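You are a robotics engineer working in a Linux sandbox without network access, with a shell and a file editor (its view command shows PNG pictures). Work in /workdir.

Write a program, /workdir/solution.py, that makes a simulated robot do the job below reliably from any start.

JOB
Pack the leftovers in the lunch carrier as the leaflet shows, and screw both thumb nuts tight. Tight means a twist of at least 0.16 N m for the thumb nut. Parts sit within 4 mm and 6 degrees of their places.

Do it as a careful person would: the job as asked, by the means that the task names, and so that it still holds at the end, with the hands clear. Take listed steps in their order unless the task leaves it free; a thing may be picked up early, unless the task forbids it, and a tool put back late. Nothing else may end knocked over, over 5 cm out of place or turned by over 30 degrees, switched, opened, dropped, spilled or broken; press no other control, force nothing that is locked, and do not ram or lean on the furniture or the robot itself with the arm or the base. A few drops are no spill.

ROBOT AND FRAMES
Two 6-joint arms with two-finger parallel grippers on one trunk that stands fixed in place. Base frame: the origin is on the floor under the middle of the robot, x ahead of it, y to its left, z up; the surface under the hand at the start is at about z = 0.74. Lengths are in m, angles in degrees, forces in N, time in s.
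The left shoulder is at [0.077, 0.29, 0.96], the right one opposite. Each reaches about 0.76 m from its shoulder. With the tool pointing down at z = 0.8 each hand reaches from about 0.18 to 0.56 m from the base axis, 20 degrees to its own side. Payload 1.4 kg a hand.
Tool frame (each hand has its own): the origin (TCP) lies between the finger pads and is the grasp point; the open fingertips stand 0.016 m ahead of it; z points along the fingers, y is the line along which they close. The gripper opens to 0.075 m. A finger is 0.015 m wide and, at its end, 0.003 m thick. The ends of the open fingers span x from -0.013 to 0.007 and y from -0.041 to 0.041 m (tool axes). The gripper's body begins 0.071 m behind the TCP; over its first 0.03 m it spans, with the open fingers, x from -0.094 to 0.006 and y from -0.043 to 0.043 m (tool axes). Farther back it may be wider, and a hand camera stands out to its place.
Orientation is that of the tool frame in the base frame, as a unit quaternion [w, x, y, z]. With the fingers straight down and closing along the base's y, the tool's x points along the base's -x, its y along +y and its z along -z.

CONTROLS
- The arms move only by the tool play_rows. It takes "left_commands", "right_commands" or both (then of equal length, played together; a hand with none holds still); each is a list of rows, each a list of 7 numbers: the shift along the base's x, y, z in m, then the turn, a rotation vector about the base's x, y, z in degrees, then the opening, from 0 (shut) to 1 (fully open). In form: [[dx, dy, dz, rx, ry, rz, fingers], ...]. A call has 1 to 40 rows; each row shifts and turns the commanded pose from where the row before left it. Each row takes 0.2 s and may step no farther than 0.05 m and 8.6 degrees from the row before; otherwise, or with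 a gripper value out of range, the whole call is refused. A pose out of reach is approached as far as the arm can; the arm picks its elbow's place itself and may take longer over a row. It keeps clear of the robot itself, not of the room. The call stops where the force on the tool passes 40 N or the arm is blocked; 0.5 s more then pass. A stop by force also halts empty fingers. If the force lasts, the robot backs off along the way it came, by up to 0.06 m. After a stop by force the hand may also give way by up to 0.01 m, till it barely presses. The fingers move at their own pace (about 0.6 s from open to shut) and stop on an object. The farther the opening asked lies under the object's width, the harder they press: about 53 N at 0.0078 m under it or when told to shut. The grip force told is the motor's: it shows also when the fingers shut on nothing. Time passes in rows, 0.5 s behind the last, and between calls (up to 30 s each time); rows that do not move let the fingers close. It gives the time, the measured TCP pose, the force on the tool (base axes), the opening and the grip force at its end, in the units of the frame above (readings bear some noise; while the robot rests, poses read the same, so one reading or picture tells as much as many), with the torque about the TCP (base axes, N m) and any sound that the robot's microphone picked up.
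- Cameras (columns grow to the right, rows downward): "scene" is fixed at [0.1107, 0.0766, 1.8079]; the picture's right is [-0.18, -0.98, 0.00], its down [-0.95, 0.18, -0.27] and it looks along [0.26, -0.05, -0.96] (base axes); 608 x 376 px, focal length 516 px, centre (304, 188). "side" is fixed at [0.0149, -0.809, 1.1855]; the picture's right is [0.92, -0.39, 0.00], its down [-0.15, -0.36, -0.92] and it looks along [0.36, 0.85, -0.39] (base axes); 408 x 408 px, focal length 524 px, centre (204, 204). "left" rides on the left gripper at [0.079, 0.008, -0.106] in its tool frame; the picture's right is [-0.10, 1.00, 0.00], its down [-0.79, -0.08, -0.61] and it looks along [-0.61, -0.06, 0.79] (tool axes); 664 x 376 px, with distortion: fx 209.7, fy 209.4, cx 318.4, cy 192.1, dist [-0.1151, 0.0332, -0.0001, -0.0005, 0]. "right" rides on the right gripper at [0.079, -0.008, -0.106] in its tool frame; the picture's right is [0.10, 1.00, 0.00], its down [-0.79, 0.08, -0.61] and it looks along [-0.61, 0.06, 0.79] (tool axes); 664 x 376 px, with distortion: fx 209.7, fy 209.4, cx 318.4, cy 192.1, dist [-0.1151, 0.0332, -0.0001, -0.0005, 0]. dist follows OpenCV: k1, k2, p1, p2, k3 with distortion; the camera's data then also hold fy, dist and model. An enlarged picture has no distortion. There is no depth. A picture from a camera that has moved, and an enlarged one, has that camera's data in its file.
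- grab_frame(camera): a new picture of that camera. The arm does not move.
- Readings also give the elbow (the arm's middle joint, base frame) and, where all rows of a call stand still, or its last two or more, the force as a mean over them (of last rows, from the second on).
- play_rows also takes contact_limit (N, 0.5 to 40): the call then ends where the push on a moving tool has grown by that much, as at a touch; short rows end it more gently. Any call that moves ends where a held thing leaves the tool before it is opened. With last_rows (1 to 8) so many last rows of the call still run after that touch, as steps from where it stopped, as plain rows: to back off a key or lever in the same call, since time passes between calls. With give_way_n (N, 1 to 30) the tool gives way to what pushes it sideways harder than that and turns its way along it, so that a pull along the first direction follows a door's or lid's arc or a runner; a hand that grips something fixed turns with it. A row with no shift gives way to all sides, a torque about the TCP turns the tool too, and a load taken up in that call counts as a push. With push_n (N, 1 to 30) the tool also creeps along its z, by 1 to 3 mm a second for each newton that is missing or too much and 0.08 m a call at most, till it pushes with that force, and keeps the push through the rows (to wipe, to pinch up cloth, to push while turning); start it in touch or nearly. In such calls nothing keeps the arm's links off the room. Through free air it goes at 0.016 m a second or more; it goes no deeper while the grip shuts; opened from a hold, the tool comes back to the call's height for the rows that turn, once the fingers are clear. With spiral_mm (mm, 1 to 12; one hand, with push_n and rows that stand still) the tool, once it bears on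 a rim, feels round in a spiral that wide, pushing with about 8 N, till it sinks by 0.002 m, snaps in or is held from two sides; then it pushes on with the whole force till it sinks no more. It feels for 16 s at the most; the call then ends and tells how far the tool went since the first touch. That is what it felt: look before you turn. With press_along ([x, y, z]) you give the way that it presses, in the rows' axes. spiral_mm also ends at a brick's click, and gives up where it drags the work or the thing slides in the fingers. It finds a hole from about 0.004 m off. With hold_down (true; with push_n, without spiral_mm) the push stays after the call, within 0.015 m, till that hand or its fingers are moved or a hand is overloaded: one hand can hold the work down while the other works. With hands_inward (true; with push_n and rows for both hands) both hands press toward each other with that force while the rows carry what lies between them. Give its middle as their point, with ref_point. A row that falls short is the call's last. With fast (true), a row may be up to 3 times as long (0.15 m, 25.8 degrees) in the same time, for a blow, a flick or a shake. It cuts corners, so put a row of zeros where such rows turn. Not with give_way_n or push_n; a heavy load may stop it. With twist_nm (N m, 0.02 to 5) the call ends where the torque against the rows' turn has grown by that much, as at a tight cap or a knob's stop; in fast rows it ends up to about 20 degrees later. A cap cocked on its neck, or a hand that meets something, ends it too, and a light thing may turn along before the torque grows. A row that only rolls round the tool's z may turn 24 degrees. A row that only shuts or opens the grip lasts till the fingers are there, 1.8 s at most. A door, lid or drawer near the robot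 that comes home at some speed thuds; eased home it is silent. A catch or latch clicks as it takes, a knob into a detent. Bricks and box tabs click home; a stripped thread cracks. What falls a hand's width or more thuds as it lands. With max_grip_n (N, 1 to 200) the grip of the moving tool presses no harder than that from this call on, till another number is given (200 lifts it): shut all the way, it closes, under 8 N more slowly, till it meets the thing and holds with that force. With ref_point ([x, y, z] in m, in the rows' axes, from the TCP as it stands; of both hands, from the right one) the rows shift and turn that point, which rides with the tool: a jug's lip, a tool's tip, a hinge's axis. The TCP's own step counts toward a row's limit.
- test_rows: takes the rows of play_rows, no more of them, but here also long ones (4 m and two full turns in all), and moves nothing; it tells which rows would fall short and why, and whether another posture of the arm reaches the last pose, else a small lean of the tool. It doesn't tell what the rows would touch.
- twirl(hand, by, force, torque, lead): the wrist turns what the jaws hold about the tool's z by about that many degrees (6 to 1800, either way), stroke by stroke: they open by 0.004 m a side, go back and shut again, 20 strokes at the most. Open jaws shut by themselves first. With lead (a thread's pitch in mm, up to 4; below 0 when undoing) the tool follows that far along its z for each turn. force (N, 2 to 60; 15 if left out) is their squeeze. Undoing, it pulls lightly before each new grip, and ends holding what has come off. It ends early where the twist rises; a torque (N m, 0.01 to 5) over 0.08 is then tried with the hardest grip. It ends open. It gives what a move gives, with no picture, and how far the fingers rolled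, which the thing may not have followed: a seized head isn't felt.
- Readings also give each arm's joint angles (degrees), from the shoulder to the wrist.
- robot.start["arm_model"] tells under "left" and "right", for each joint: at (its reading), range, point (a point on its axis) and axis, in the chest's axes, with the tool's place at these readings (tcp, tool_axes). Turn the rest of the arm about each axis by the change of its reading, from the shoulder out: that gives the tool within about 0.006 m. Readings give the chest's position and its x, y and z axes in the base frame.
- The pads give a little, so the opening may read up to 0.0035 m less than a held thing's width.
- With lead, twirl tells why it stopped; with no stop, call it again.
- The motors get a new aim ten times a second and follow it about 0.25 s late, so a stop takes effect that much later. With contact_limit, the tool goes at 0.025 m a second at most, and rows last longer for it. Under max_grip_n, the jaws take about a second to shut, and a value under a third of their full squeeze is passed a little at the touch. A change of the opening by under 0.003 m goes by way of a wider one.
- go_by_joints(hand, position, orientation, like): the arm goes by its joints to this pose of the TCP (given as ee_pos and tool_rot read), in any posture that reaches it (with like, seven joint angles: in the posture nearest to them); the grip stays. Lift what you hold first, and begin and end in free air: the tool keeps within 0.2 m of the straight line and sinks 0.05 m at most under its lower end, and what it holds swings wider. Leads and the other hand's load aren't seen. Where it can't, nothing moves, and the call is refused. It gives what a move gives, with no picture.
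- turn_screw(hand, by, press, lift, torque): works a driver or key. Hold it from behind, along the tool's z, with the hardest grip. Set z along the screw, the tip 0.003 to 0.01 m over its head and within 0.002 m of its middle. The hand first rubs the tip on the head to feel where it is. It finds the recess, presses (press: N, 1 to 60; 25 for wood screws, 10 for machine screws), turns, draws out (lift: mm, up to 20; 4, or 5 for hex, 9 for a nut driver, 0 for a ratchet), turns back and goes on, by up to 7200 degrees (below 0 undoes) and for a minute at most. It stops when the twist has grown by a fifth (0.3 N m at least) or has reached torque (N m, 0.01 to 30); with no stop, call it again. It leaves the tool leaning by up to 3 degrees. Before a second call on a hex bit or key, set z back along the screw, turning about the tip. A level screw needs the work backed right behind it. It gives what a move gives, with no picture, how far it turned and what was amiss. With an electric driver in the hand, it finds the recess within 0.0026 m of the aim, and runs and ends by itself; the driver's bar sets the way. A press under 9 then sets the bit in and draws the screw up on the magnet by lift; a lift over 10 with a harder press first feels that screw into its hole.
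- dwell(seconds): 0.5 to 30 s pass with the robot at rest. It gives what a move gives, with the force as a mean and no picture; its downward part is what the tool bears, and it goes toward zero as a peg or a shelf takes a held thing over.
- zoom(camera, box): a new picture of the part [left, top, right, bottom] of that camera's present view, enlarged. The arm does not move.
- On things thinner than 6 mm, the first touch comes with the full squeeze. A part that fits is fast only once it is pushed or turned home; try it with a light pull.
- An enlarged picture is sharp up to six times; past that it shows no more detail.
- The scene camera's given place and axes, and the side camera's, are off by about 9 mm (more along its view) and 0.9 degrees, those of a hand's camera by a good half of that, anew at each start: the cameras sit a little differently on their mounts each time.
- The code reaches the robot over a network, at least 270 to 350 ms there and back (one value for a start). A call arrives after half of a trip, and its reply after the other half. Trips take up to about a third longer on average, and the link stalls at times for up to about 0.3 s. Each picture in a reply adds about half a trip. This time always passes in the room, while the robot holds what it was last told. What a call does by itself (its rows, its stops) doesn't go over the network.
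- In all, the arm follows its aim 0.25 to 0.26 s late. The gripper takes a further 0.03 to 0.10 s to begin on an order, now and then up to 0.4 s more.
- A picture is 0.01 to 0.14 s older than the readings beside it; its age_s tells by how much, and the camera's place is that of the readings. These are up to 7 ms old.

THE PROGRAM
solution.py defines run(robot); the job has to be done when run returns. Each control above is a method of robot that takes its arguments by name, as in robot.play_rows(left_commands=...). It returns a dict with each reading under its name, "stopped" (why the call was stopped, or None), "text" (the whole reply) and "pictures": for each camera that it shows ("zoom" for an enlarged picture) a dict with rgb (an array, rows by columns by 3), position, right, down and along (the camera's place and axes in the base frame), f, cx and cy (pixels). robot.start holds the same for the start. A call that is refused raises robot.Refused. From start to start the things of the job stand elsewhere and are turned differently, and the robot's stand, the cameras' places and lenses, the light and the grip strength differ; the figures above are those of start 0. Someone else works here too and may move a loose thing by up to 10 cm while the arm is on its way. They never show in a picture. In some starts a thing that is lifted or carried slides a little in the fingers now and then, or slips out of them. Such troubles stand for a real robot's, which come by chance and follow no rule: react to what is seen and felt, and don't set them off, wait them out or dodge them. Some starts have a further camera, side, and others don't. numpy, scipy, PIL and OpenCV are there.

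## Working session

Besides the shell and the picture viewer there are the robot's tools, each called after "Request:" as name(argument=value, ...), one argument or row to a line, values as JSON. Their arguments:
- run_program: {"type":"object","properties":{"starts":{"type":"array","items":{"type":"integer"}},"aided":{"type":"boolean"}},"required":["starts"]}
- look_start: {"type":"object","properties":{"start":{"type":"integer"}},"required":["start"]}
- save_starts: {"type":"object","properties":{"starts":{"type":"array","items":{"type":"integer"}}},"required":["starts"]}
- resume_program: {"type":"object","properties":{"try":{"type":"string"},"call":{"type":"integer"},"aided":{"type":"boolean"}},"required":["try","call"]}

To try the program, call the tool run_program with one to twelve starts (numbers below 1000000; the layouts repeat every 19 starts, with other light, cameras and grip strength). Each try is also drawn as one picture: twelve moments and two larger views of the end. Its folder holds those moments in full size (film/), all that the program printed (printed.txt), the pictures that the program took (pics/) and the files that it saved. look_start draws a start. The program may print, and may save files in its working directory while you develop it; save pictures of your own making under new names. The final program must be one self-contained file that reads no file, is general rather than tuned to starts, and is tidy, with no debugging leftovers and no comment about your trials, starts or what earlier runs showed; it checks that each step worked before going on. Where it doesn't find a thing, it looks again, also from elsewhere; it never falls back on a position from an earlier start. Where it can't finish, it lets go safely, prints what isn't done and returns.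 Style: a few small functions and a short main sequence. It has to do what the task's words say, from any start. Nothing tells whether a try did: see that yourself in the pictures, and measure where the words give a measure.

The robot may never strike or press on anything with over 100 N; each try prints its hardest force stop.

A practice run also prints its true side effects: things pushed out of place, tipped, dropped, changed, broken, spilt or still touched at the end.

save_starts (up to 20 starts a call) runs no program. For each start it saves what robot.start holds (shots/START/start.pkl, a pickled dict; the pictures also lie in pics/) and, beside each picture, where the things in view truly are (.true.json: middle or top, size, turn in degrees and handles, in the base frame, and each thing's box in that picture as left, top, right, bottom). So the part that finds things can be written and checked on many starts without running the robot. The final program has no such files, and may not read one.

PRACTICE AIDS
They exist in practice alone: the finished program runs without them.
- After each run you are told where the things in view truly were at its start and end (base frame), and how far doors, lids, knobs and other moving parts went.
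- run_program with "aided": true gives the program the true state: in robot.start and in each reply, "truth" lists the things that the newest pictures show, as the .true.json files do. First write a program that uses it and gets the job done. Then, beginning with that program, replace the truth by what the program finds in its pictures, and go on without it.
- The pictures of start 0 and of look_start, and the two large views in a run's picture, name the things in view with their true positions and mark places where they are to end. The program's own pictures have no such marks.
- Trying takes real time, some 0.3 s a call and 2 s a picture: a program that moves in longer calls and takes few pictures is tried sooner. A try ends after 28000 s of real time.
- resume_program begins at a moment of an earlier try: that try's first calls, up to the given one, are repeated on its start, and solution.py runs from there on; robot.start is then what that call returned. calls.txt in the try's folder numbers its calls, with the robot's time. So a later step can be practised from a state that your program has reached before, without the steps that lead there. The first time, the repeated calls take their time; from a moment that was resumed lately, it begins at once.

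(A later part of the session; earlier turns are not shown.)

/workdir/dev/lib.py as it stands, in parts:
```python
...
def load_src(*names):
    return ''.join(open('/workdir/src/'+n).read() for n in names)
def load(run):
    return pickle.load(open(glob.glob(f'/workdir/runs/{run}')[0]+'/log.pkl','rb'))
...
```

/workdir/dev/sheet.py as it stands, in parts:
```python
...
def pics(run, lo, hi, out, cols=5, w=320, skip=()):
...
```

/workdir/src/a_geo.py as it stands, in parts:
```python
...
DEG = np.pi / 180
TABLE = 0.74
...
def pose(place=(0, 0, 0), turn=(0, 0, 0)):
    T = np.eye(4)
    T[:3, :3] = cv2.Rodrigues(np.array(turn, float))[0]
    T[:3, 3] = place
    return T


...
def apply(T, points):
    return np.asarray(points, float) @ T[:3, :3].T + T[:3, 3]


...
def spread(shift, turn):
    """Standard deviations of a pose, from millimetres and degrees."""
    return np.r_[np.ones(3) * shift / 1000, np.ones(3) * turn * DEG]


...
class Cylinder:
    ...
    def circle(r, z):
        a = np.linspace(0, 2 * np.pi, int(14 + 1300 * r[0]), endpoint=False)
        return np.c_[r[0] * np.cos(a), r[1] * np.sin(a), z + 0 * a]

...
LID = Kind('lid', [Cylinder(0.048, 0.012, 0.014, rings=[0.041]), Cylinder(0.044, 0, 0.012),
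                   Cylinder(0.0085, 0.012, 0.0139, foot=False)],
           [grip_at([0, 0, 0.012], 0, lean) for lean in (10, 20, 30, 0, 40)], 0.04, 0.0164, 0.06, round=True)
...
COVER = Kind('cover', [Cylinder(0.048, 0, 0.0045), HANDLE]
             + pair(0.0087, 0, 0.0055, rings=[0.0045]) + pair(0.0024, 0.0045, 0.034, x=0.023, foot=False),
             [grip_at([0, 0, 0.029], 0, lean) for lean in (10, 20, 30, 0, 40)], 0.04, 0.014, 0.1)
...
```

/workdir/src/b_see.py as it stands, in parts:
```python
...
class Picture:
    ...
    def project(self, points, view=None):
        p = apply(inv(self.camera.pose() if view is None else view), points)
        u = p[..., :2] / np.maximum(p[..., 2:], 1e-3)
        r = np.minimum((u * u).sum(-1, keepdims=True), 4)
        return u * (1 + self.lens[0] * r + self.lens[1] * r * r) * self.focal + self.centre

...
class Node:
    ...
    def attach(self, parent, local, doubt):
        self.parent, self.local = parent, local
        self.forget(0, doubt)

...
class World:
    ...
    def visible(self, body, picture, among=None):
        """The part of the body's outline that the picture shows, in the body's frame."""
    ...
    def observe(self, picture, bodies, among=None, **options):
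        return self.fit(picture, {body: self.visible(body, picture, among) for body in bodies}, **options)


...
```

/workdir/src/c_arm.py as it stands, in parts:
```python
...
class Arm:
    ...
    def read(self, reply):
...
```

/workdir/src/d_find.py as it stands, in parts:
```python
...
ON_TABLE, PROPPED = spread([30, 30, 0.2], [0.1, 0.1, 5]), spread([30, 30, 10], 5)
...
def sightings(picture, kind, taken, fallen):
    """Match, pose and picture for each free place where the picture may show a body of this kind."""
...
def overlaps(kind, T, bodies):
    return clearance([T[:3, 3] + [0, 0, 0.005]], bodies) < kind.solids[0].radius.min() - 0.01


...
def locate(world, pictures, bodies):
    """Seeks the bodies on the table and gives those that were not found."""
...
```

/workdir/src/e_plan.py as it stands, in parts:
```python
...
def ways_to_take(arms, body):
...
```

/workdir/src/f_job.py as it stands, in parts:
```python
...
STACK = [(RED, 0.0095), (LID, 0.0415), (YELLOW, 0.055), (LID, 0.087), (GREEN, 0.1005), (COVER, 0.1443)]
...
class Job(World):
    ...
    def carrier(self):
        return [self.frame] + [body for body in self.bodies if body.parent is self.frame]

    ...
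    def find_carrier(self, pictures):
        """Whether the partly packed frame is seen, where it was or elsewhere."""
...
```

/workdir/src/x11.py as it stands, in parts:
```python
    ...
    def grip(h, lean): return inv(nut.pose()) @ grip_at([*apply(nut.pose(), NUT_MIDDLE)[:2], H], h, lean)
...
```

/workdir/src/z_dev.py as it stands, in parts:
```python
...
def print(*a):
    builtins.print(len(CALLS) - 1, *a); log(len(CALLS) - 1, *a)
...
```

View /workdir/dev/s234.png

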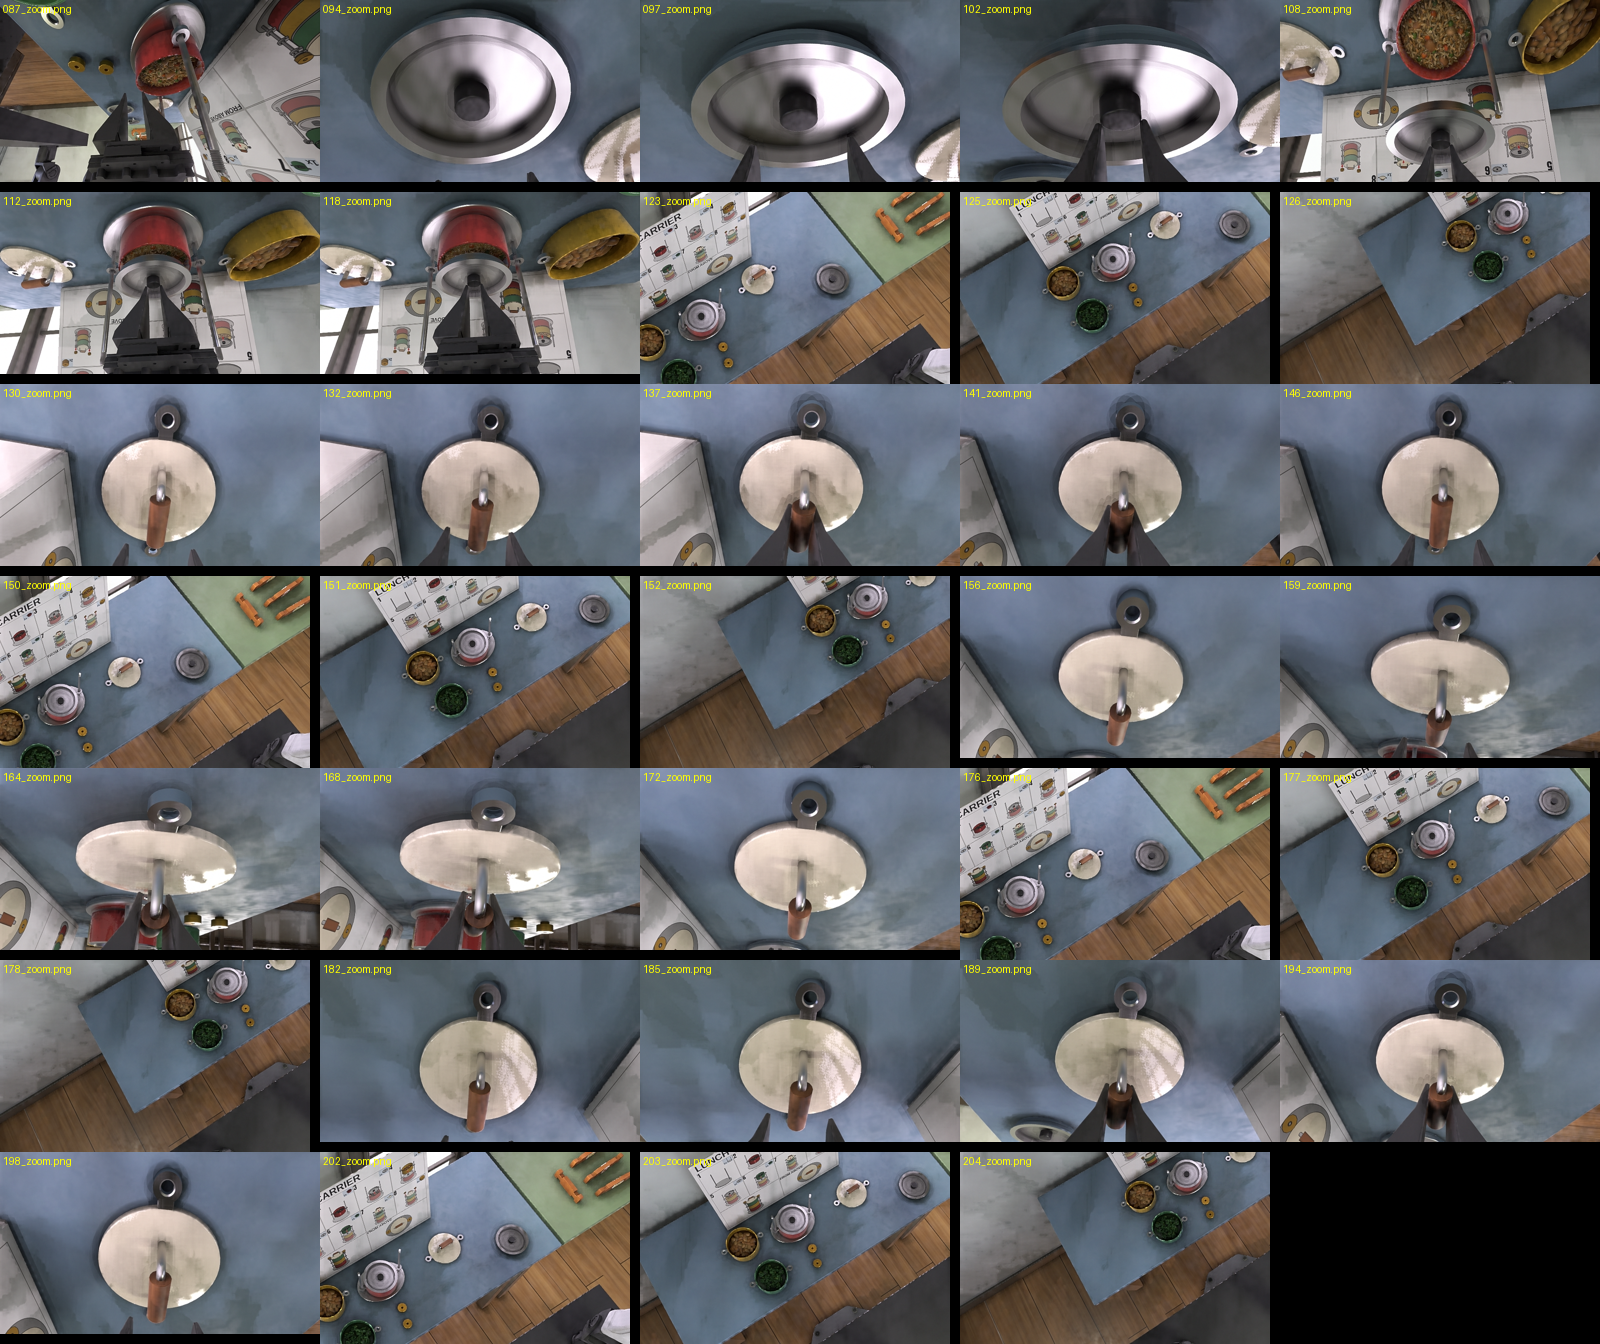

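View /workdir/dev/s235.png

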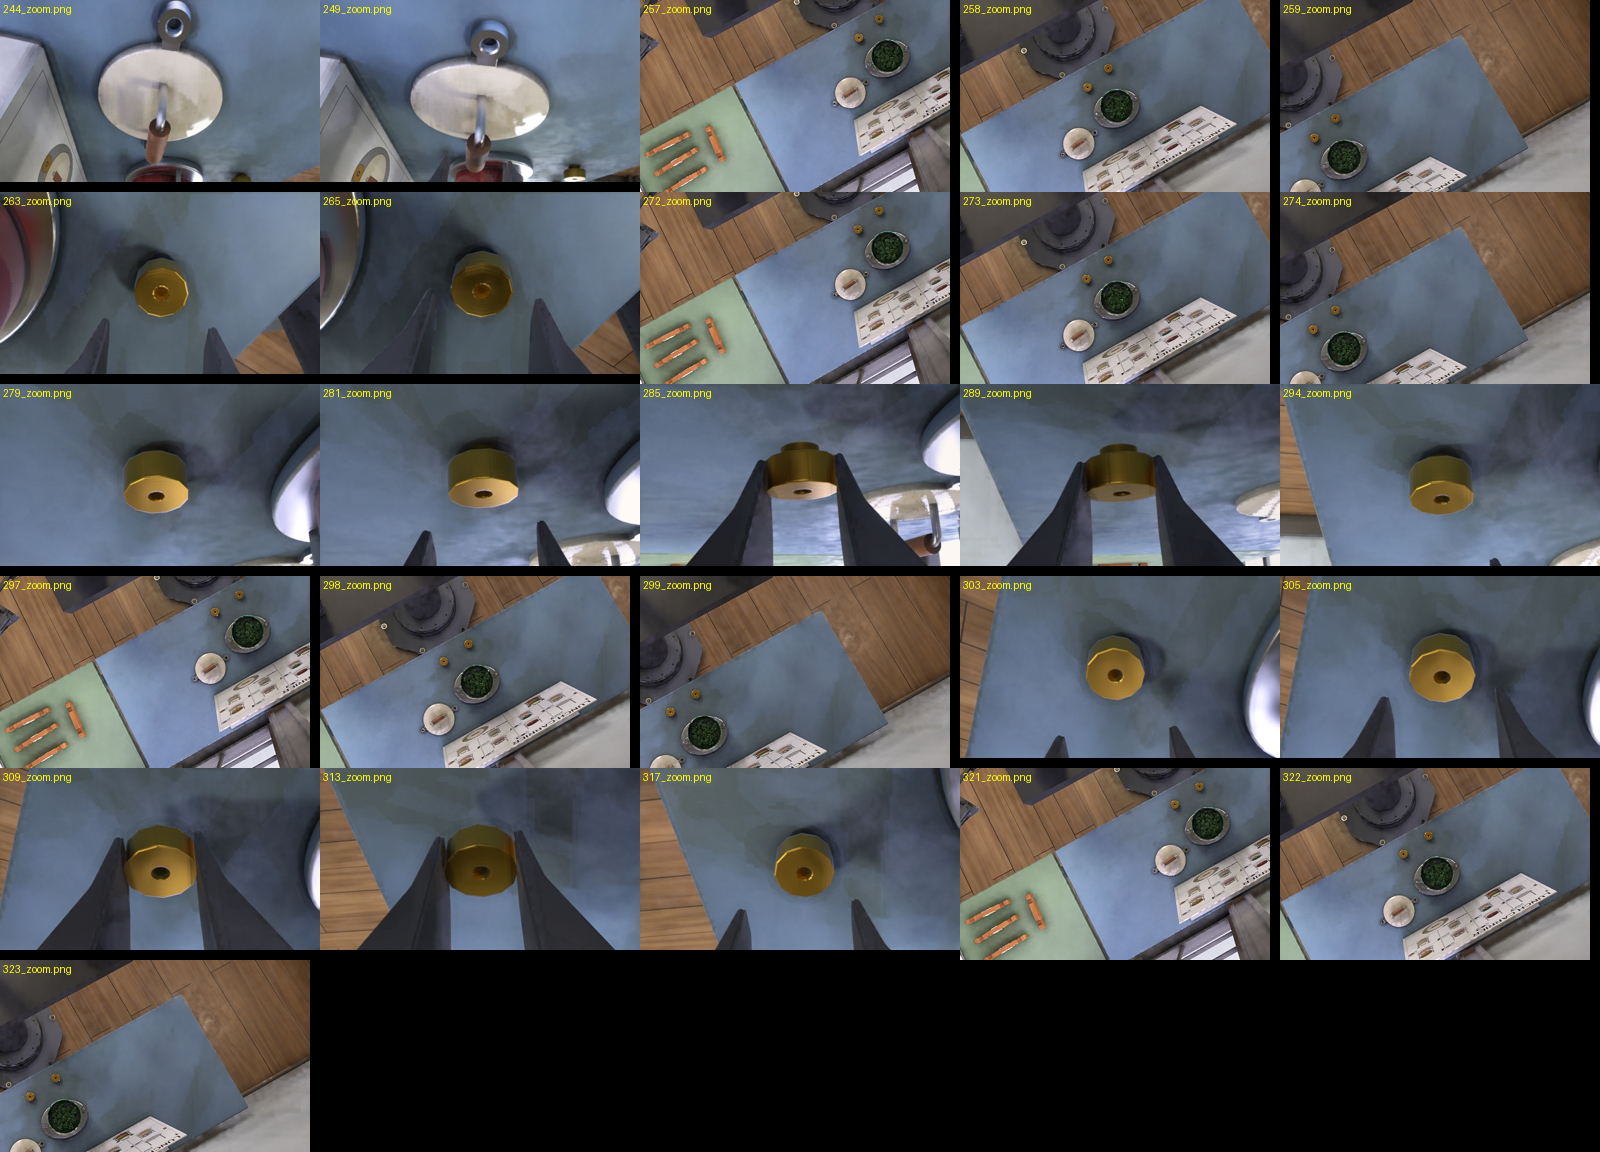

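```bash
cd /workdir/dev; python - <<'E'
from sheet import pics
pics('036_start226',335,475,'s226.png',skip=(353,355,378,380,400,402,465,474))
E
cat lib.py | head -80; ls /workdir/shots | tr '\n' ' '; ls /workdir/dev
```

```text
import pickle,sys,time,glob,json,os
sys.path.insert(0,'/workdir/dev')
from mont import mont
def load_src(*names):
    return ''.join(open('/workdir/src/'+n).read() for n in names)
def load(run):
    return pickle.load(open(glob.glob(f'/workdir/runs/{run}')[0]+'/log.pkl','rb'))
def pics(L):
    return [(i,list(r['pictures'].values())[0]) for i,(n,k,r) in enumerate(L['calls']) if n in('zoom','grab_frame')]
SRC=['a_geo.py','b_see.py','c_arm.py','d_find.py','e_plan.py','f_job.py','z_dev.py']
RESTORE="""
def restore(L,o):
    class R: start=L['calls'][0][2]
    w=Job(R); nodes=put_state(w,o['state'])
    pic=Picture(list(L['calls'][o['call']][2]['pictures'].values())[0],nodes[o['cam']])
    pic.clear=np.unpackbits(o['clear'])[:pic.clear.size].reshape(pic.clear.shape)
    return w,pic,[nodes[b] for b in o['bodies']]
"""
0 1 10 11 12 13 14 15 16 17 18 2 3 4 5 6 7 8 9 bench.py
e1.py
e2.py
e3.py
e4.py
end212.png
fake.py
harness.py
kin.py
lay.py
leaf.py
lib.py
mk.sh
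mont.py
n14.py
notes.txt
nutprof.py
nuts.py
ov.py
pl.sh
plan.py
plan2.py
reach.py
reloc.py
resurvey.py
s214.png
s215.png
s218.png
s219.png
s221.png
s226.png
s234.png
s235.png
sheet.py
stats.py
t1.py
t10.py
t11.py
t12.py
t13.py
t14.py
t15.py
t16.py
t17.py
t2.py
t20.py
t21.py
t22.py
t23.py
t3.py
t30.py
t31.py
t32.py
t33.py
t4.py
t40.py
t41.py
t42.py
t43.py
t44.py
t45.py
t46.py
t47.py
t48.py
t49.py
t5.py
t50.py
t51.py
t52.py
t6.py
t60.py
t61.py
t62.py
t63.py
t64.py
t7.py
t8.py
t9.py
tr.py
tt.py
vis.py
```

View /workdir/dev/s226.png

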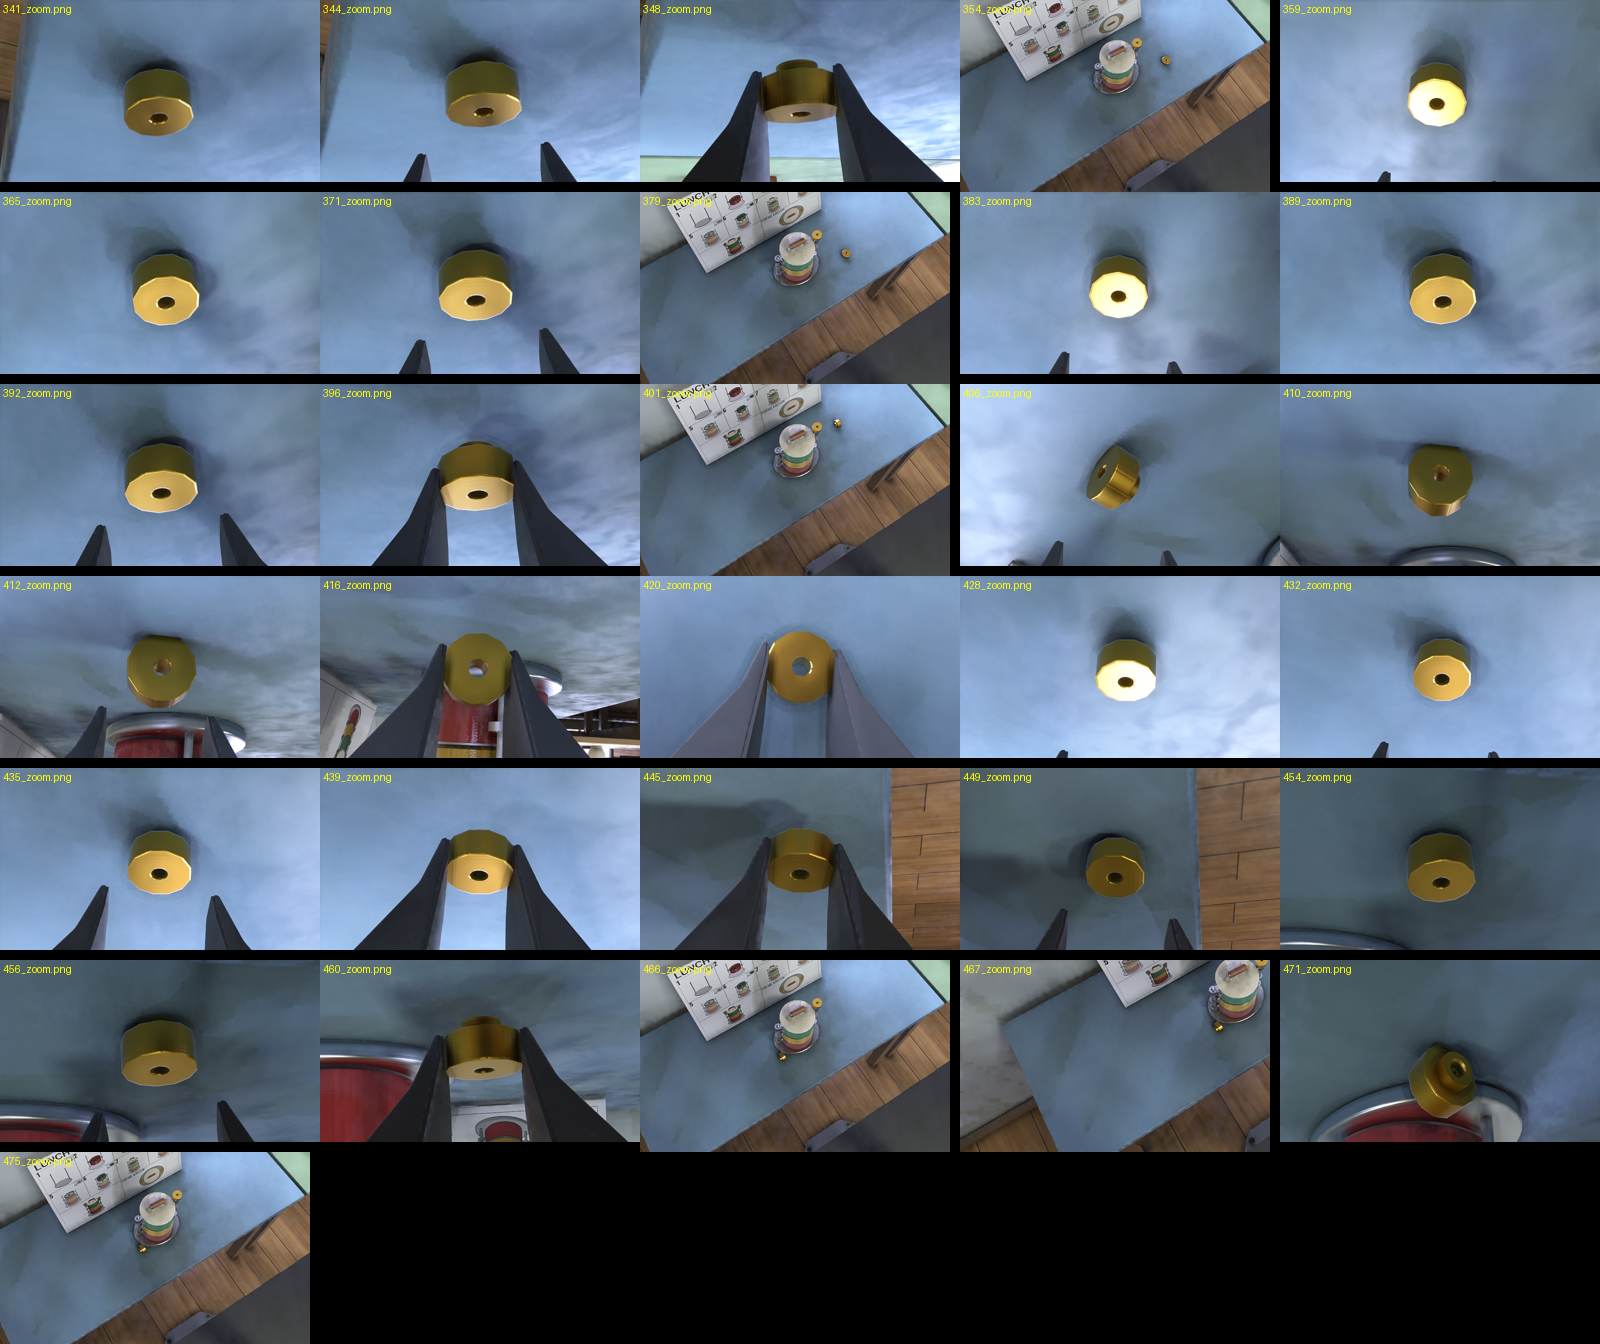

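Request:
save_starts(
  starts=[226,234,235,232,224],
)

```text
shots/226: start.pkl, pics/000_scene.true.json, pics/000_right.true.json, pics/000_left.true.json, pics/000_side.true.json
shots/234: start.pkl, pics/000_scene.true.json, pics/000_right.true.json, pics/000_left.true.json, pics/000_side.true.json
shots/235: start.pkl, pics/000_scene.true.json, pics/000_right.true.json, pics/000_left.true.json, pics/000_side.true.json
shots/232: start.pkl, pics/000_scene.true.json, pics/000_right.true.json, pics/000_left.true.json, pics/000_side.true.json
shots/224: start.pkl, pics/000_scene.true.json, pics/000_right.true.json, pics/000_left.true.json, pics/000_side.true.json
```

```bash
cd /workdir/dev; cat ov.py; cat > rp.py <<'E'
from lib import *
exec(load_src('a_geo.py','b_see.py','c_arm.py','d_find.py','e_plan.py','f_job.py'))
from PIL import Image
def pic(run,n):
    f=glob.glob(f'/workdir/runs/{run}/pics/{n:03d}_*.json')[0]
    d=json.load(open(f)); d['rgb']=np.array(Image.open(f[:-5]+'.png').convert('RGB')); return d
def job_of(start):
    class R: pass
    R.start=pickle.load(open(f'/workdir/shots/{start}/start.pkl','rb'))
    return Job(R)
NAME={'frame':'carrier frame','red tier':'fried rice tier','yellow tier':'chicken tier','green tier':'broccoli tier','lid':'inner lid','cover':'carrier cover','nut':'thumb nut'}
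def calibrate(w,run,nums,truth):
    # truth: list of (x,y,yaw) in the order of w.bodies
    for b,(x,y,a) in zip(w.bodies,truth): b.attach(None,pose([x,y,TABLE],[0,0,a*DEG]),spread([.7,.7,.1],[.1,.1,1]))
    for n in nums:
        print('calib',w.observe(Picture(pic(run,n),w.scene),w.bodies,within=0.03))
def draw(w,p,bodies,out,scale=2):
    im=cv2.resize(p.rgb,None,fx=scale,fy=scale,interpolation=cv2.INTER_CUBIC)
    for b in bodies:
        e=w.visible(b,p,[])
        for u in p.project(apply(b.pose(),e[:,0])): cv2.circle(im,tuple(((u+.5)*scale).astype(int)),1,(255,0,255),-1)
    Image.fromarray(im).save(out)
E
cat > t70.py <<'E'
from rp import *
run='036_start235'; w=job_of(235)
calibrate(w,run,[4,5,6],[(.471,.408,163),(.53,.244,-91),(.379,.226,-168),(.521,-.139,-85),(.381,-.164,0),(.395,-.336,0),(.493,.05,-90),(.359,.054,0),(.38,-.032,0)])
w.frame.attach(None,pose([.481,.015,TABLE],[0,0,-97*DEG]),spread([1,1,.1],[.1,.1,1]))
for b,(k,h) in zip([w.bodies[i] for i in (0,4,1,5,2)],STACK): b.attach(w.frame,pose([0,0,h]),spread(.8,.4)); w.packed.append(b)
cover=w.bodies[3]; w.fallen=[cover]
ps=[Picture(pic(run,n),w.scene) for n in (257,258,259)]
print(w.find_carrier(ps))
taken=w.carrier()
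for i,p in enumerate(ps):
    for m,T,_ in sightings(p,COVER,taken,True): print(i,round(m,2),T[:3,3].round(3),round(np.degrees(np.arccos(T[2,2]))), overlaps(COVER,T,taken))
print(locate(w,ps,[b for b in w.bodies if not b.parent and b is not w.frame]))
for b in w.bodies: print(b,b.pose()[:3,3].round(3))
run='036_start234'; w=job_of(234)
calibrate(w,run,[4,5,6],[(.566,.338,12),(.529,.182,-96),(.396,.161,-98),(.528,-.193,-86),(.391,-.198,0),(.406,-.378,0),(.514,-.01,-90),(.359,.023,0),(.406,.01,0)])
w.frame.attach(None,pose([.506,.018,TABLE],[0,0,-91*DEG]),spread([1,1,.1],[.1,.1,1]))
for b,(k,h) in zip([w.bodies[i] for i in (0,)],STACK): b.attach(w.frame,pose([0,0,h]),spread(.8,.4)); w.packed.append(b)
w.fallen=[w.bodies[4]]
ps=[Picture(pic(run,n),w.scene) for n in (123,125,126)]
print(w.find_carrier(ps))
taken=w.carrier()
for i,p in enumerate(ps):
    for m,T,_ in sightings(p,LID,taken,True): print(i,round(m,2),T[:3,3].round(3),round(np.degrees(np.arccos(T[2,2]))), overlaps(LID,T,taken))
print(locate(w,ps,[b for b in w.bodies if not b.parent and b is not w.frame]))
for b in w.bodies: print(b,b.pose()[:3,3].round(3))
E
time python t70.py
```

```text
from lib import *
import cv2,numpy as np
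# usage: ov.py run cols scale call...
L=load(sys.argv[1]); cols=int(sys.argv[2]); k=float(sys.argv[3]); ims=[]
for c in map(int,sys.argv[4:]):
    c=max(i for i,_ in pics(L) if i<=c)
    p=list(L['calls'][c][2]['pictures'].values())[0]; O=[o for o in L['obs'] if o['call']==c]
    im=p['rgb'][:,:,::-1].copy()
    if O:
        cl=np.unpackbits(O[-1]['clear'])[:im.shape[0]*im.shape[1]].reshape(im.shape[:2]); im[cl==0]=(im[cl==0]*[1,1,1]+[25,0,0]).clip(0,255)
    im=cv2.resize(im,None,fx=k,fy=k,interpolation=cv2.INTER_CUBIC)
    for o in O:
        if 'b' in os.environ.get('SHOW',''):
            for u in o['before'][::2]: cv2.circle(im,tuple(np.round(((u+.5)*k-.5)*16).astype(int)),10,(0,255,255),-1,cv2.LINE_AA,4)
        for u in o['after']: cv2.circle(im,tuple(np.round(((u+.5)*k-.5)*16).astype(int)),12,(255,0,255),-1,cv2.LINE_AA,4)
    cv2.putText(im,'%d '%c+' '.join('%s %.2f'%((o['kinds'][0] or 'fing')[:3],o['match']) for o in O),(4,16),0,.55,(255,255,255),1,cv2.LINE_AA); ims.append(im)
mont(ims,cols,'/workdir/tmp/a.png')
calib 0.7136846571349723
calib 0.7295349098716519
calib 0.7556060446964004
True
0 0.68 [ 0.519 -0.138  0.752] 4 False
1 0.67 [ 0.519 -0.139  0.74 ] 0 False
[]
red tier [0.481 0.015 0.749]
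yellow tier [0.482 0.015 0.795]
green tier [0.481 0.015 0.84 ]
cover [ 0.519 -0.139  0.746]
lid [0.481 0.015 0.781]
lid [0.481 0.015 0.827]
frame [0.481 0.015 0.74 ]
nut [ 0.38  -0.032  0.74 ]
nut [0.359 0.054 0.74 ]
calib 0.7801655298483139
calib 0.7876656845315917
calib 0.8033175367353579
True
0 0.55 [ 0.525 -0.19   0.74 ] 0 False
0 0.76 [ 0.406 -0.378  0.74 ] 0 False
0 0.57 [ 0.629 -0.128  0.721] 42 False
1 0.76 [0.523 0.181 0.782] 21 False
1 0.58 [ 0.525 -0.19   0.74 ] 0 False
1 0.82 [ 0.406 -0.378  0.74 ] 0 False
1 0.71 [0.395 0.158 0.766] 14 False
2 0.78 [0.54  0.181 0.74 ] 0 False
2 0.72 [0.401 0.163 0.74 ] 0 False
[]
red tier [0.507 0.018 0.75 ]
yellow tier [0.529 0.183 0.74 ]
green tier [0.39  0.162 0.74 ]
cover [ 0.528 -0.193  0.74 ]
lid [ 0.406 -0.378  0.74 ]
lid [ 0.635 -0.136  0.703]
frame [0.507 0.018 0.74 ]
nut [0.406 0.01  0.74 ]
nut [0.359 0.023 0.74 ]
real	0m51.924s
user	0m53.077s
sys	0m1.063s
```

```bash
cd /workdir/dev; cat > t71.py <<'E'
from rp import *
w=job_of(235); w.leaflet=np.array([0.624,0.04,TABLE])
w.frame.attach(None,pose([.481,.015,TABLE],[0,0,-97*DEG]),spread(1,1))
for b,(k,h) in zip([w.bodies[i] for i in (0,4,1,5,2)],STACK): b.attach(w.frame,pose([0,0,h]),spread(.8,.4))
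c=w.bodies[3]
for z in (0.74,0.746):
    c.attach(None,pose([.519,-.139,z],[0,0,-85*DEG]),ON_TABLE); print(z,[(round(a,2),r,arm.hand) for a,r,arm,_,_ in ways_to_take(w.arms,c)])
E
python t71.py; python - <<'E'
from sheet import pics
pics('036_start234',97,118,'s234.png',cols=3,w=530)
E
sed -n 88,112p /workdir/runs/036_start234/calls.txt | tr '\n' ';'
```

```text
0.74 [(np.float64(0.94), 0, 'right'), (np.float64(1.07), 1, 'right'), (np.float64(1.08), 2, 'right'), (np.float64(0.45), 3, 'right'), (np.float64(1.08), 4, 'right')]
0.746 [(np.float64(0.35), 4, 'right')]
88 249.2 s play_rows;89 252.5 s play_rows;90 252.8 s zoom;91 255.3 s play_rows;92 256.9 s play_rows;93 259.0 s play_rows;94 265.4 s play_rows;95 265.8 s zoom;96 266.4 s zoom;97 266.9 s zoom;98 285.5 s play_rows;99 289.9 s play_rows;100 290.3 s zoom;101 293.9 s play_rows;102 294.4 s zoom;103 298.7 s play_rows;104 300.2 s play_rows;105 302.2 s play_rows;106 302.6 s zoom;107 305.1 s play_rows;108 306.4 s play_rows;109 311.2 s play_rows;110 311.6 s zoom;111 315.8 s play_rows;112 317.3 s play_rows;
```

View /workdir/dev/s234.png

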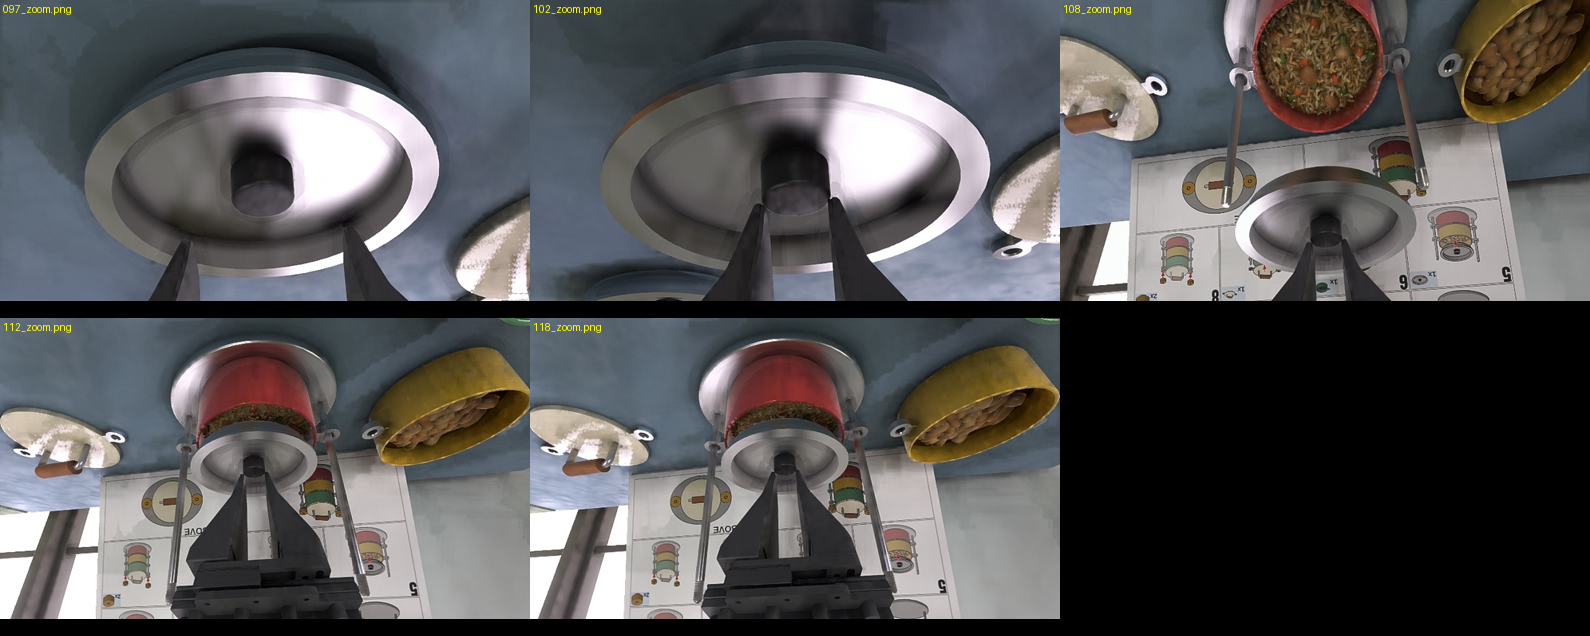

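```bash
cd /workdir/runs; python - <<'E'
import glob,re,collections,numpy as np
D=collections.defaultdict(list); M=collections.defaultdict(list)
for f in sorted(glob.glob('02[3-9]_start*/notes.txt')):
    L=open(f).read().split('\n'); kind=None
    for i,l in enumerate(L):
        if l.startswith('pack '): kind=l.split()[1]
        m=re.search(r'lifted\s+err\s+(\S+)\s+(\S+)\s+(\S+) r\s+(\S+)\s+(\S+)\s+(\S+)',l)
        if m: D[kind].append([float(x) for x in m.groups()])
        m=re.search(r'released.* m ([\d ]+?)( \|| est)',l)
        if m: M[kind].append(int(m.group(1).split()[-1]))
        if 'slipped' in l or ('left the tool' in l and 'Trouble' in l):
            prev=[x for x in L[max(i-4,0):i] if not x.startswith('  !')][-1]
            print(f[:13],kind,'|',l[:75],'|| prev:',prev[:60])
for k,v in D.items():
    v=np.array(v); print(k,len(v),'z pct',np.percentile(v[:,2],[0,2,10,50,90,98,100]).round(1),'x',np.percentile(v[:,0],[0,2,50,98,100]).round(1),'rot',np.percentile(np.linalg.norm(v[:,3:5],axis=1),[50,98,100]).round(1))
for k,v in M.items(): print(k,len(v),np.percentile(v,[0,2,10,50]))
E
cd /workdir/dev; python - <<'E'
from sheet import pics
pics('036_start232',28,195,'s232.png',cols=6,w=266,skip=(126,128,184,186,193,195))
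E
```

```text
023_start20/n nut | 454 Trouble: the left arm was stopped: stopped in row 14 (left hand): the h || prev: 452 c24.0 0.38  3.5  1.9 -0.1 hd -85.0 w 23.4 Tz 0.48 | 0.88
023_start22/n red | 65 Trouble: the red tier slipped || prev:  63  194s at grip   err   0.4   0.3  -0.1 r -0.2  0.0  0.1 m
023_start28/n lid | 96 Trouble: the lid slipped || prev:  94  260s at grip   err  -1.5   0.8  -0.4 r -0.3 -0.2 -0.1 m
023_start29/n cover | 175 Trouble: the cover slipped || prev: 173  478s at grip   err  -0.9  -1.0  -1.8 r  0.4  0.1 -0.1 m
023_start36/n lid | 143 Trouble: the right arm was stopped: stopped in row 1 (right hand): the  || prev: 142  378s lifted    err  -2.3   0.8 -19.9 r  0.5 -0.8  0.0 m
024_start44/n yellow | 120 Trouble: the yellow tier slipped || prev: 118  335s at grip   err  -0.8   0.4  -1.9 r -0.1  0.1  0.1 m
024_start50/n green | 167 Trouble: the left arm was stopped: stopped in row 7 (left hand): the he || prev: 166  429s lifted    err   1.5   0.9  -0.8 r  1.8 -0.0  0.3 m
025_start66/n red | 66 Trouble: the red tier slipped || prev:  64  185s at grip   err  -0.2  -0.3   0.0 r  0.1 -0.2  0.1 m
025_start68/n yellow | 148 Trouble: the left arm was stopped: stopped in row 1 (left hand): the he || prev: 146  391s lifted    err  -0.3   0.1   0.3 r -0.6 -0.1 -0.9 m
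028_start85/n nut | 469 Trouble: the left arm was stopped: stopped in row 11 (left hand): the h || prev: 468 1491s play -2.7 m 61 55 | z 0.888 t 0 xy [ 4 60] y 159 e
028_start87/n frame | 40 Trouble: the left arm was stopped: stopped in row 1 (left hand): the hel || prev: shift frame left [0.496 0.   ]
028_start87/n green | 248 Trouble: the green tier slipped || prev: 246  713s at grip   err  -0.2  -0.1  -1.7 r  0.1  0.1 -0.1 m
028_start90/n nut | 353 Trouble: the left arm was stopped: stopped in row 6 (left hand): the he || prev: 351 fwd   1.3 14.6 -0.9 hd -91.5 w 23.1 Tz 0.09 | 0.892 67 f
028_start90/n nut | 373 Trouble: the left arm was stopped: stopped in row 1 (left hand): the he || prev: 371 fwd  -0.0 -1.5  1.5 hd -89.8 w 23.4 Tz 0.11 | 0.892 67 f
028_start90/n nut | 394 Trouble: the left arm was stopped: stopped in row 7 (left hand): the he || prev: 392 fwd   2.1  7.5  1.5 hd -88.8 w 23.5 Tz 0.07 | 0.891 162 
028_start92/n green | 165 Trouble: the right arm was stopped: stopped in row 7 (right hand): the  || prev: 164  433s lifted    err   0.6   0.6  -1.2 r  0.4  0.0 -1.6 m
029_start102/ cover | 196 Trouble: the right arm was stopped: stopped in row 6 (right hand): the  || prev: 195  512s lifted    err   0.6  -1.1 -13.7 r -1.4 -0.2  0.0 m
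029_start106/ green | 194 Trouble: the left arm was stopped: stopped in row 1 (left hand): the he || prev: 192  522s lifted    err  -1.6  -0.7  -0.6 r -1.3  0.3  0.0 m
None 9 z pct [-2.2 -2.1 -1.8  0.   3.6  3.8  3.9] x [-0.3 -0.2  0.6  1.1  1.1] rot [0.4 1.9 2.2]
red 65 z pct [-10.4  -1.9  -1.4   0.    0.7   1.    1.2] x [-9.  -1.6 -0.2  1.3  1.6] rot [0.5 1.1 1.3]
lid 126 z pct [-19.9  -3.2  -1.4  -0.9  -0.6  -0.2   0.5] x [-2.4 -2.3 -0.5  0.6  1.6] rot [0.2 0.5 0.9]
yellow 61 z pct [-8.2 -2.8 -1.4 -0.2  0.6  0.9  1. ] x [-5.3 -1.4 -0.3  1.4  1.5] rot [0.5 1.4 1.4]
green 62 z pct [-8.  -2.8 -1.4 -0.7  0.3  0.6  0.9] x [-5.1 -2.1 -0.8  1.7  1.7] rot [1.  2.1 2.2]
cover 58 z pct [-13.7  -4.9  -1.2  -0.    1.3   2.1   3.2] x [-2.6 -1.3  0.   1.9  2.2] rot [0.2 0.5 1.4]
nut 118 z pct [-5.7 -4.1 -2.1 -0.3  1.1  2.1  3.3] x [-3.2 -2.   0.   1.3  1.7] rot [0.6 1.9 2.9]
frame 17 z pct [-4.1 -3.6 -2.2 -0.6  1.6  2.   2.2] x [-3.4 -2.7  1.1  2.1  2.2] rot [0.6 1.  1.2]
None 9 [68. 68. 68. 72.]
red 65 [59.   62.84 68.4  73.  ]
lid 126 [52.  54.  56.5 61. ]
yellow 60 [61.   62.18 65.9  70.  ]
green 59 [57.   58.16 61.8  67.  ]
cover 55 [43.   46.24 53.   66.  ]
nut 118 [49.   52.34 60.   68.  ]
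frame 16 [63.  63.  64.5 68. ]
```

View /workdir/dev/s232.png

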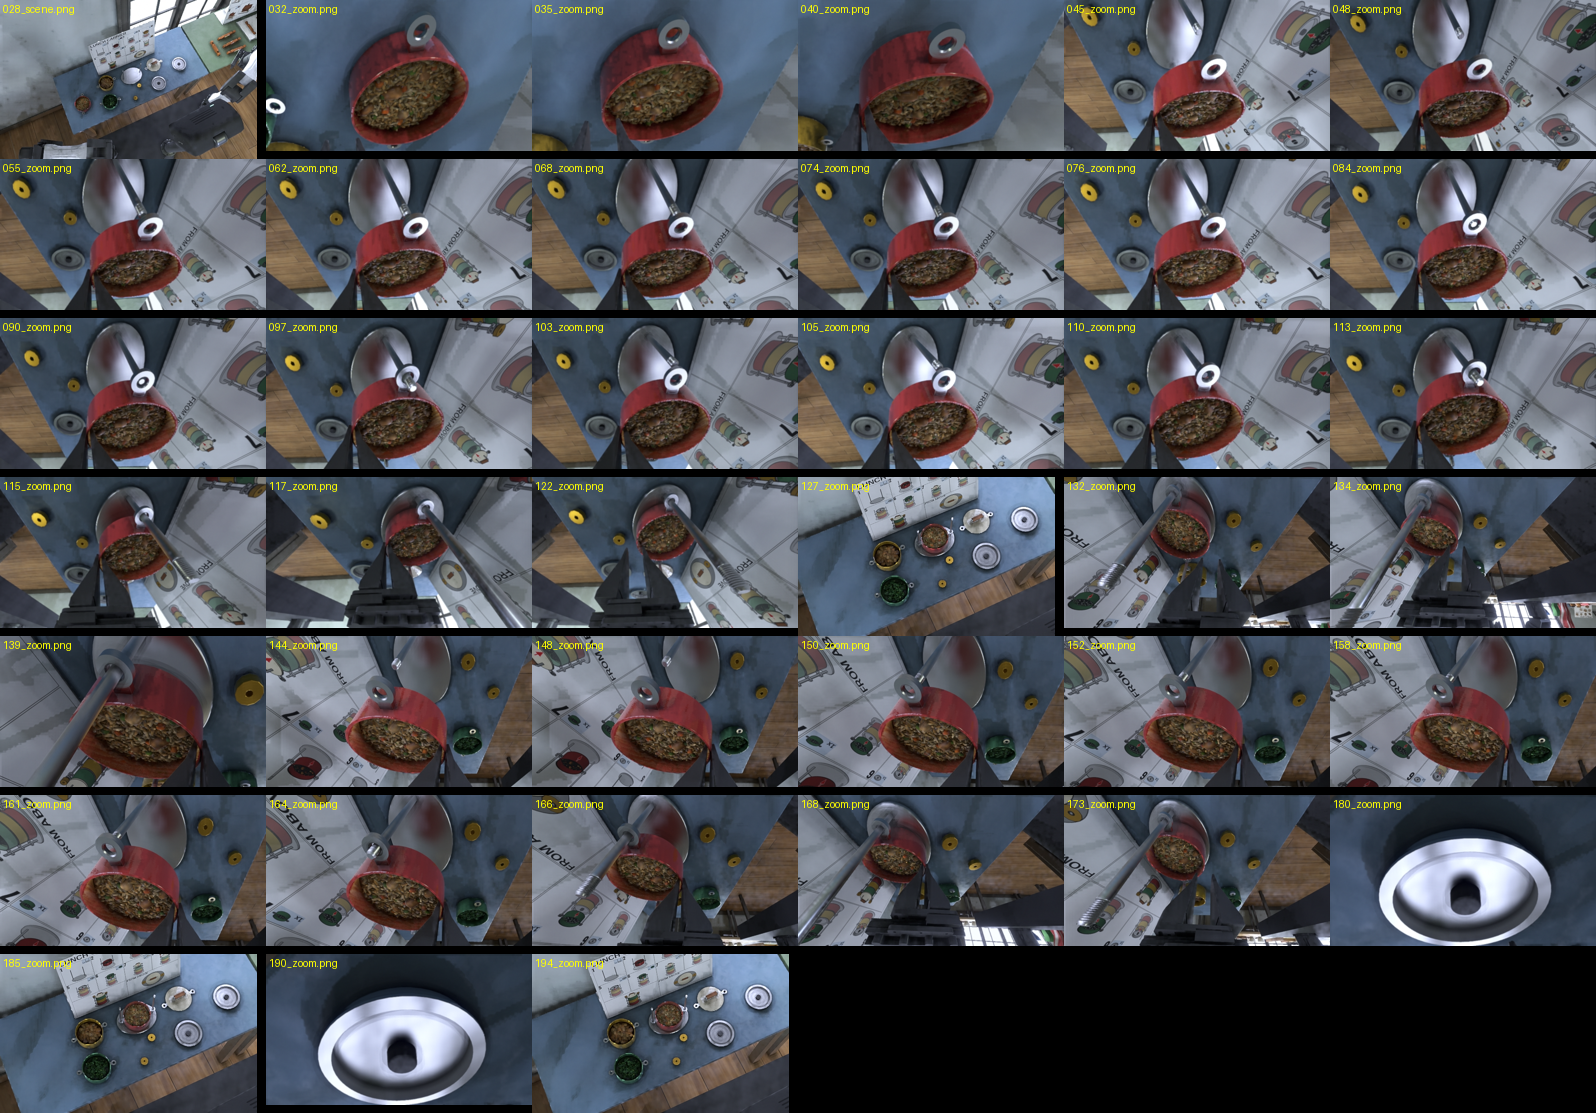

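```bash
cd /workdir/runs; python - <<'E'
import glob,re,collections,numpy as np
for f in sorted(glob.glob('02[3-9]_start*/notes.txt')):
    L=open(f).read().split('\n'); kind=None
    for i,l in enumerate(L):
        if l.startswith('pack '): kind=l.split()[1]
        m=re.search(r'lifted\s+err\s+(\S+)\s+(\S+)\s+(\S+) r\s+(\S+)\s+(\S+)\s+(\S+)',l)
        if m and float(m.group(3))<-3.4:
            j=next((k for k in range(i+1,len(L)) if L[k].startswith('##') or 'Trouble' in L[k]),len(L)-1)
            print(f[:13],kind,m.groups(),'lowers',sum('lower' in x for x in L[i:j]),'end:',L[j][:50])
G=collections.defaultdict(list)
for f in sorted(glob.glob('02[3-9]_start*/notes.txt')):
    L=open(f).read().split('\n'); kind=None
    for l in L:
        if l.startswith('pack '): kind=l.split()[1]
        m=re.search(r'at grip.* m ([\d ]+?)( \|| est)',l)
        if m: G[kind].append(int(m.group(1).split()[-1]))
for k,v in G.items(): print(k,len(v),np.percentile(v,[0,2,10,50]))
E
grep -h Trouble 02[3-9]_start*/notes.txt | sed 's/^[0-9]* //; s/row [0-9]*//' | cut -c1-70 | sort | uniq -c | sort -rn
```

```text
023_start22/n nut ('-3.2', '0.8', '-3.9', '0.9', '0.2', '0.2') lowers 1 end: ## 254 putting on a nut
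023_start36/n lid ('-2.3', '0.8', '-19.9', '0.5', '-0.8', '0.0') lowers 0 end: 143 Trouble: the right arm was stopped: stopped in
024_start44/n cover ('1.3', '0.3', '-5.0', '0.3', '0.4', '0.2') lowers 1 end: 310 Trouble: the frame is not where it was
024_start45/n lid ('-0.0', '1.2', '-4.0', '0.0', '0.3', '0.1') lowers 1 end: 186 Trouble: the lid does not sit right
025_start66/n frame ('1.9', '4.2', '-4.1', '0.4', '-0.5', '1.4') lowers 0 end: 66 Trouble: the red tier slipped
028_start87/n cover ('0.3', '0.0', '-4.6', '0.0', '-0.1', '-0.2') lowers 1 end: ## 312 pack nut 
028_start88/n nut ('-0.8', '-0.3', '-4.2', '1.2', '0.4', '-0.1') lowers 1 end: ## 247 pack nut 
028_start90/n red ('-9.0', '1.3', '-10.4', '0.8', '0.2', '-8.0') lowers 3 end: ## 48 pack lid 
028_start90/n yellow ('-5.3', '2.6', '-8.2', '-0.1', '-1.4', '-10.4') lowers 3 end: ## 112 pack lid 
028_start90/n green ('-5.1', '2.3', '-8.0', '0.5', '-1.4', '-7.5') lowers 2 end: ## 163 pack cover 
028_start90/n nut ('-0.1', '-0.8', '-5.7', '-1.6', '2.1', '0.3') lowers 1 end: ## 267 g 0 0.0018
029_start102/ cover ('0.6', '-1.1', '-13.7', '-1.4', '-0.2', '0.0') lowers 0 end: 196 Trouble: the right arm was stopped: stopped in
029_start108/ lid ('-1.0', '1.8', '-3.5', '0.2', '0.3', '-0.0') lowers 1 end: ## 111 pack yellow tier 
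029_start111/ nut ('-2.1', '2.9', '-4.6', '0.2', '1.0', '0.1') lowers 2 end: ## 264 g 0 0.0018
None 9 [70.   70.32 71.6  74.  ]
red 67 [67. 67. 68. 71.]
lid 128 [59.   62.54 67.   72.  ]
yellow 63 [48.   73.24 74.   76.  ]
green 63 [66. 67. 68. 70.]
cover 59 [66. 66. 67. 70.]
nut 164 [55. 57. 60. 82.]
frame 17 [65.   65.32 66.6  71.  ]
     11 Trouble: the frame is not where it was
      9 Trouble: the yellow tier is not where it was
      9 Trouble: the left arm was stopped: stopped in  (left hand): the held t
      7 Trouble: the nut is not where it was
      7 Trouble: the green tier is not to be seen
      6 Trouble: the lid is not where it was
      6 Trouble: no hand can take the nut to the frame
      5 Trouble: the lid does not sit right
      3 Trouble: the right arm was stopped: stopped in  (right hand): the held
      3 Trouble: the left arm was stopped: stopped in  (left hand): the force 
      3 Trouble: the fingers missed the nut
      3 Trouble: no hand has room to turn the nut
      2 Trouble: the red tier slipped
      2 Trouble: the red tier is not where it was
      2 Trouble: the green tier is not where it was
      2 Trouble: the cover is not where it was
      1 Trouble: the yellow tier slipped
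      1 Trouble: the right arm does not reach
      1 Trouble: the lid slipped
      1 Trouble: the lid does not go in
      1 Trouble: the left arm was stopped: stopped in  (left hand): the arm wa
      1 Trouble: the green tier slipped
      1 Trouble: the fingers missed the yellow tier
      1 Trouble: the cover slipped
      1 Trouble: no hand can take the yellow tier to the frame
```

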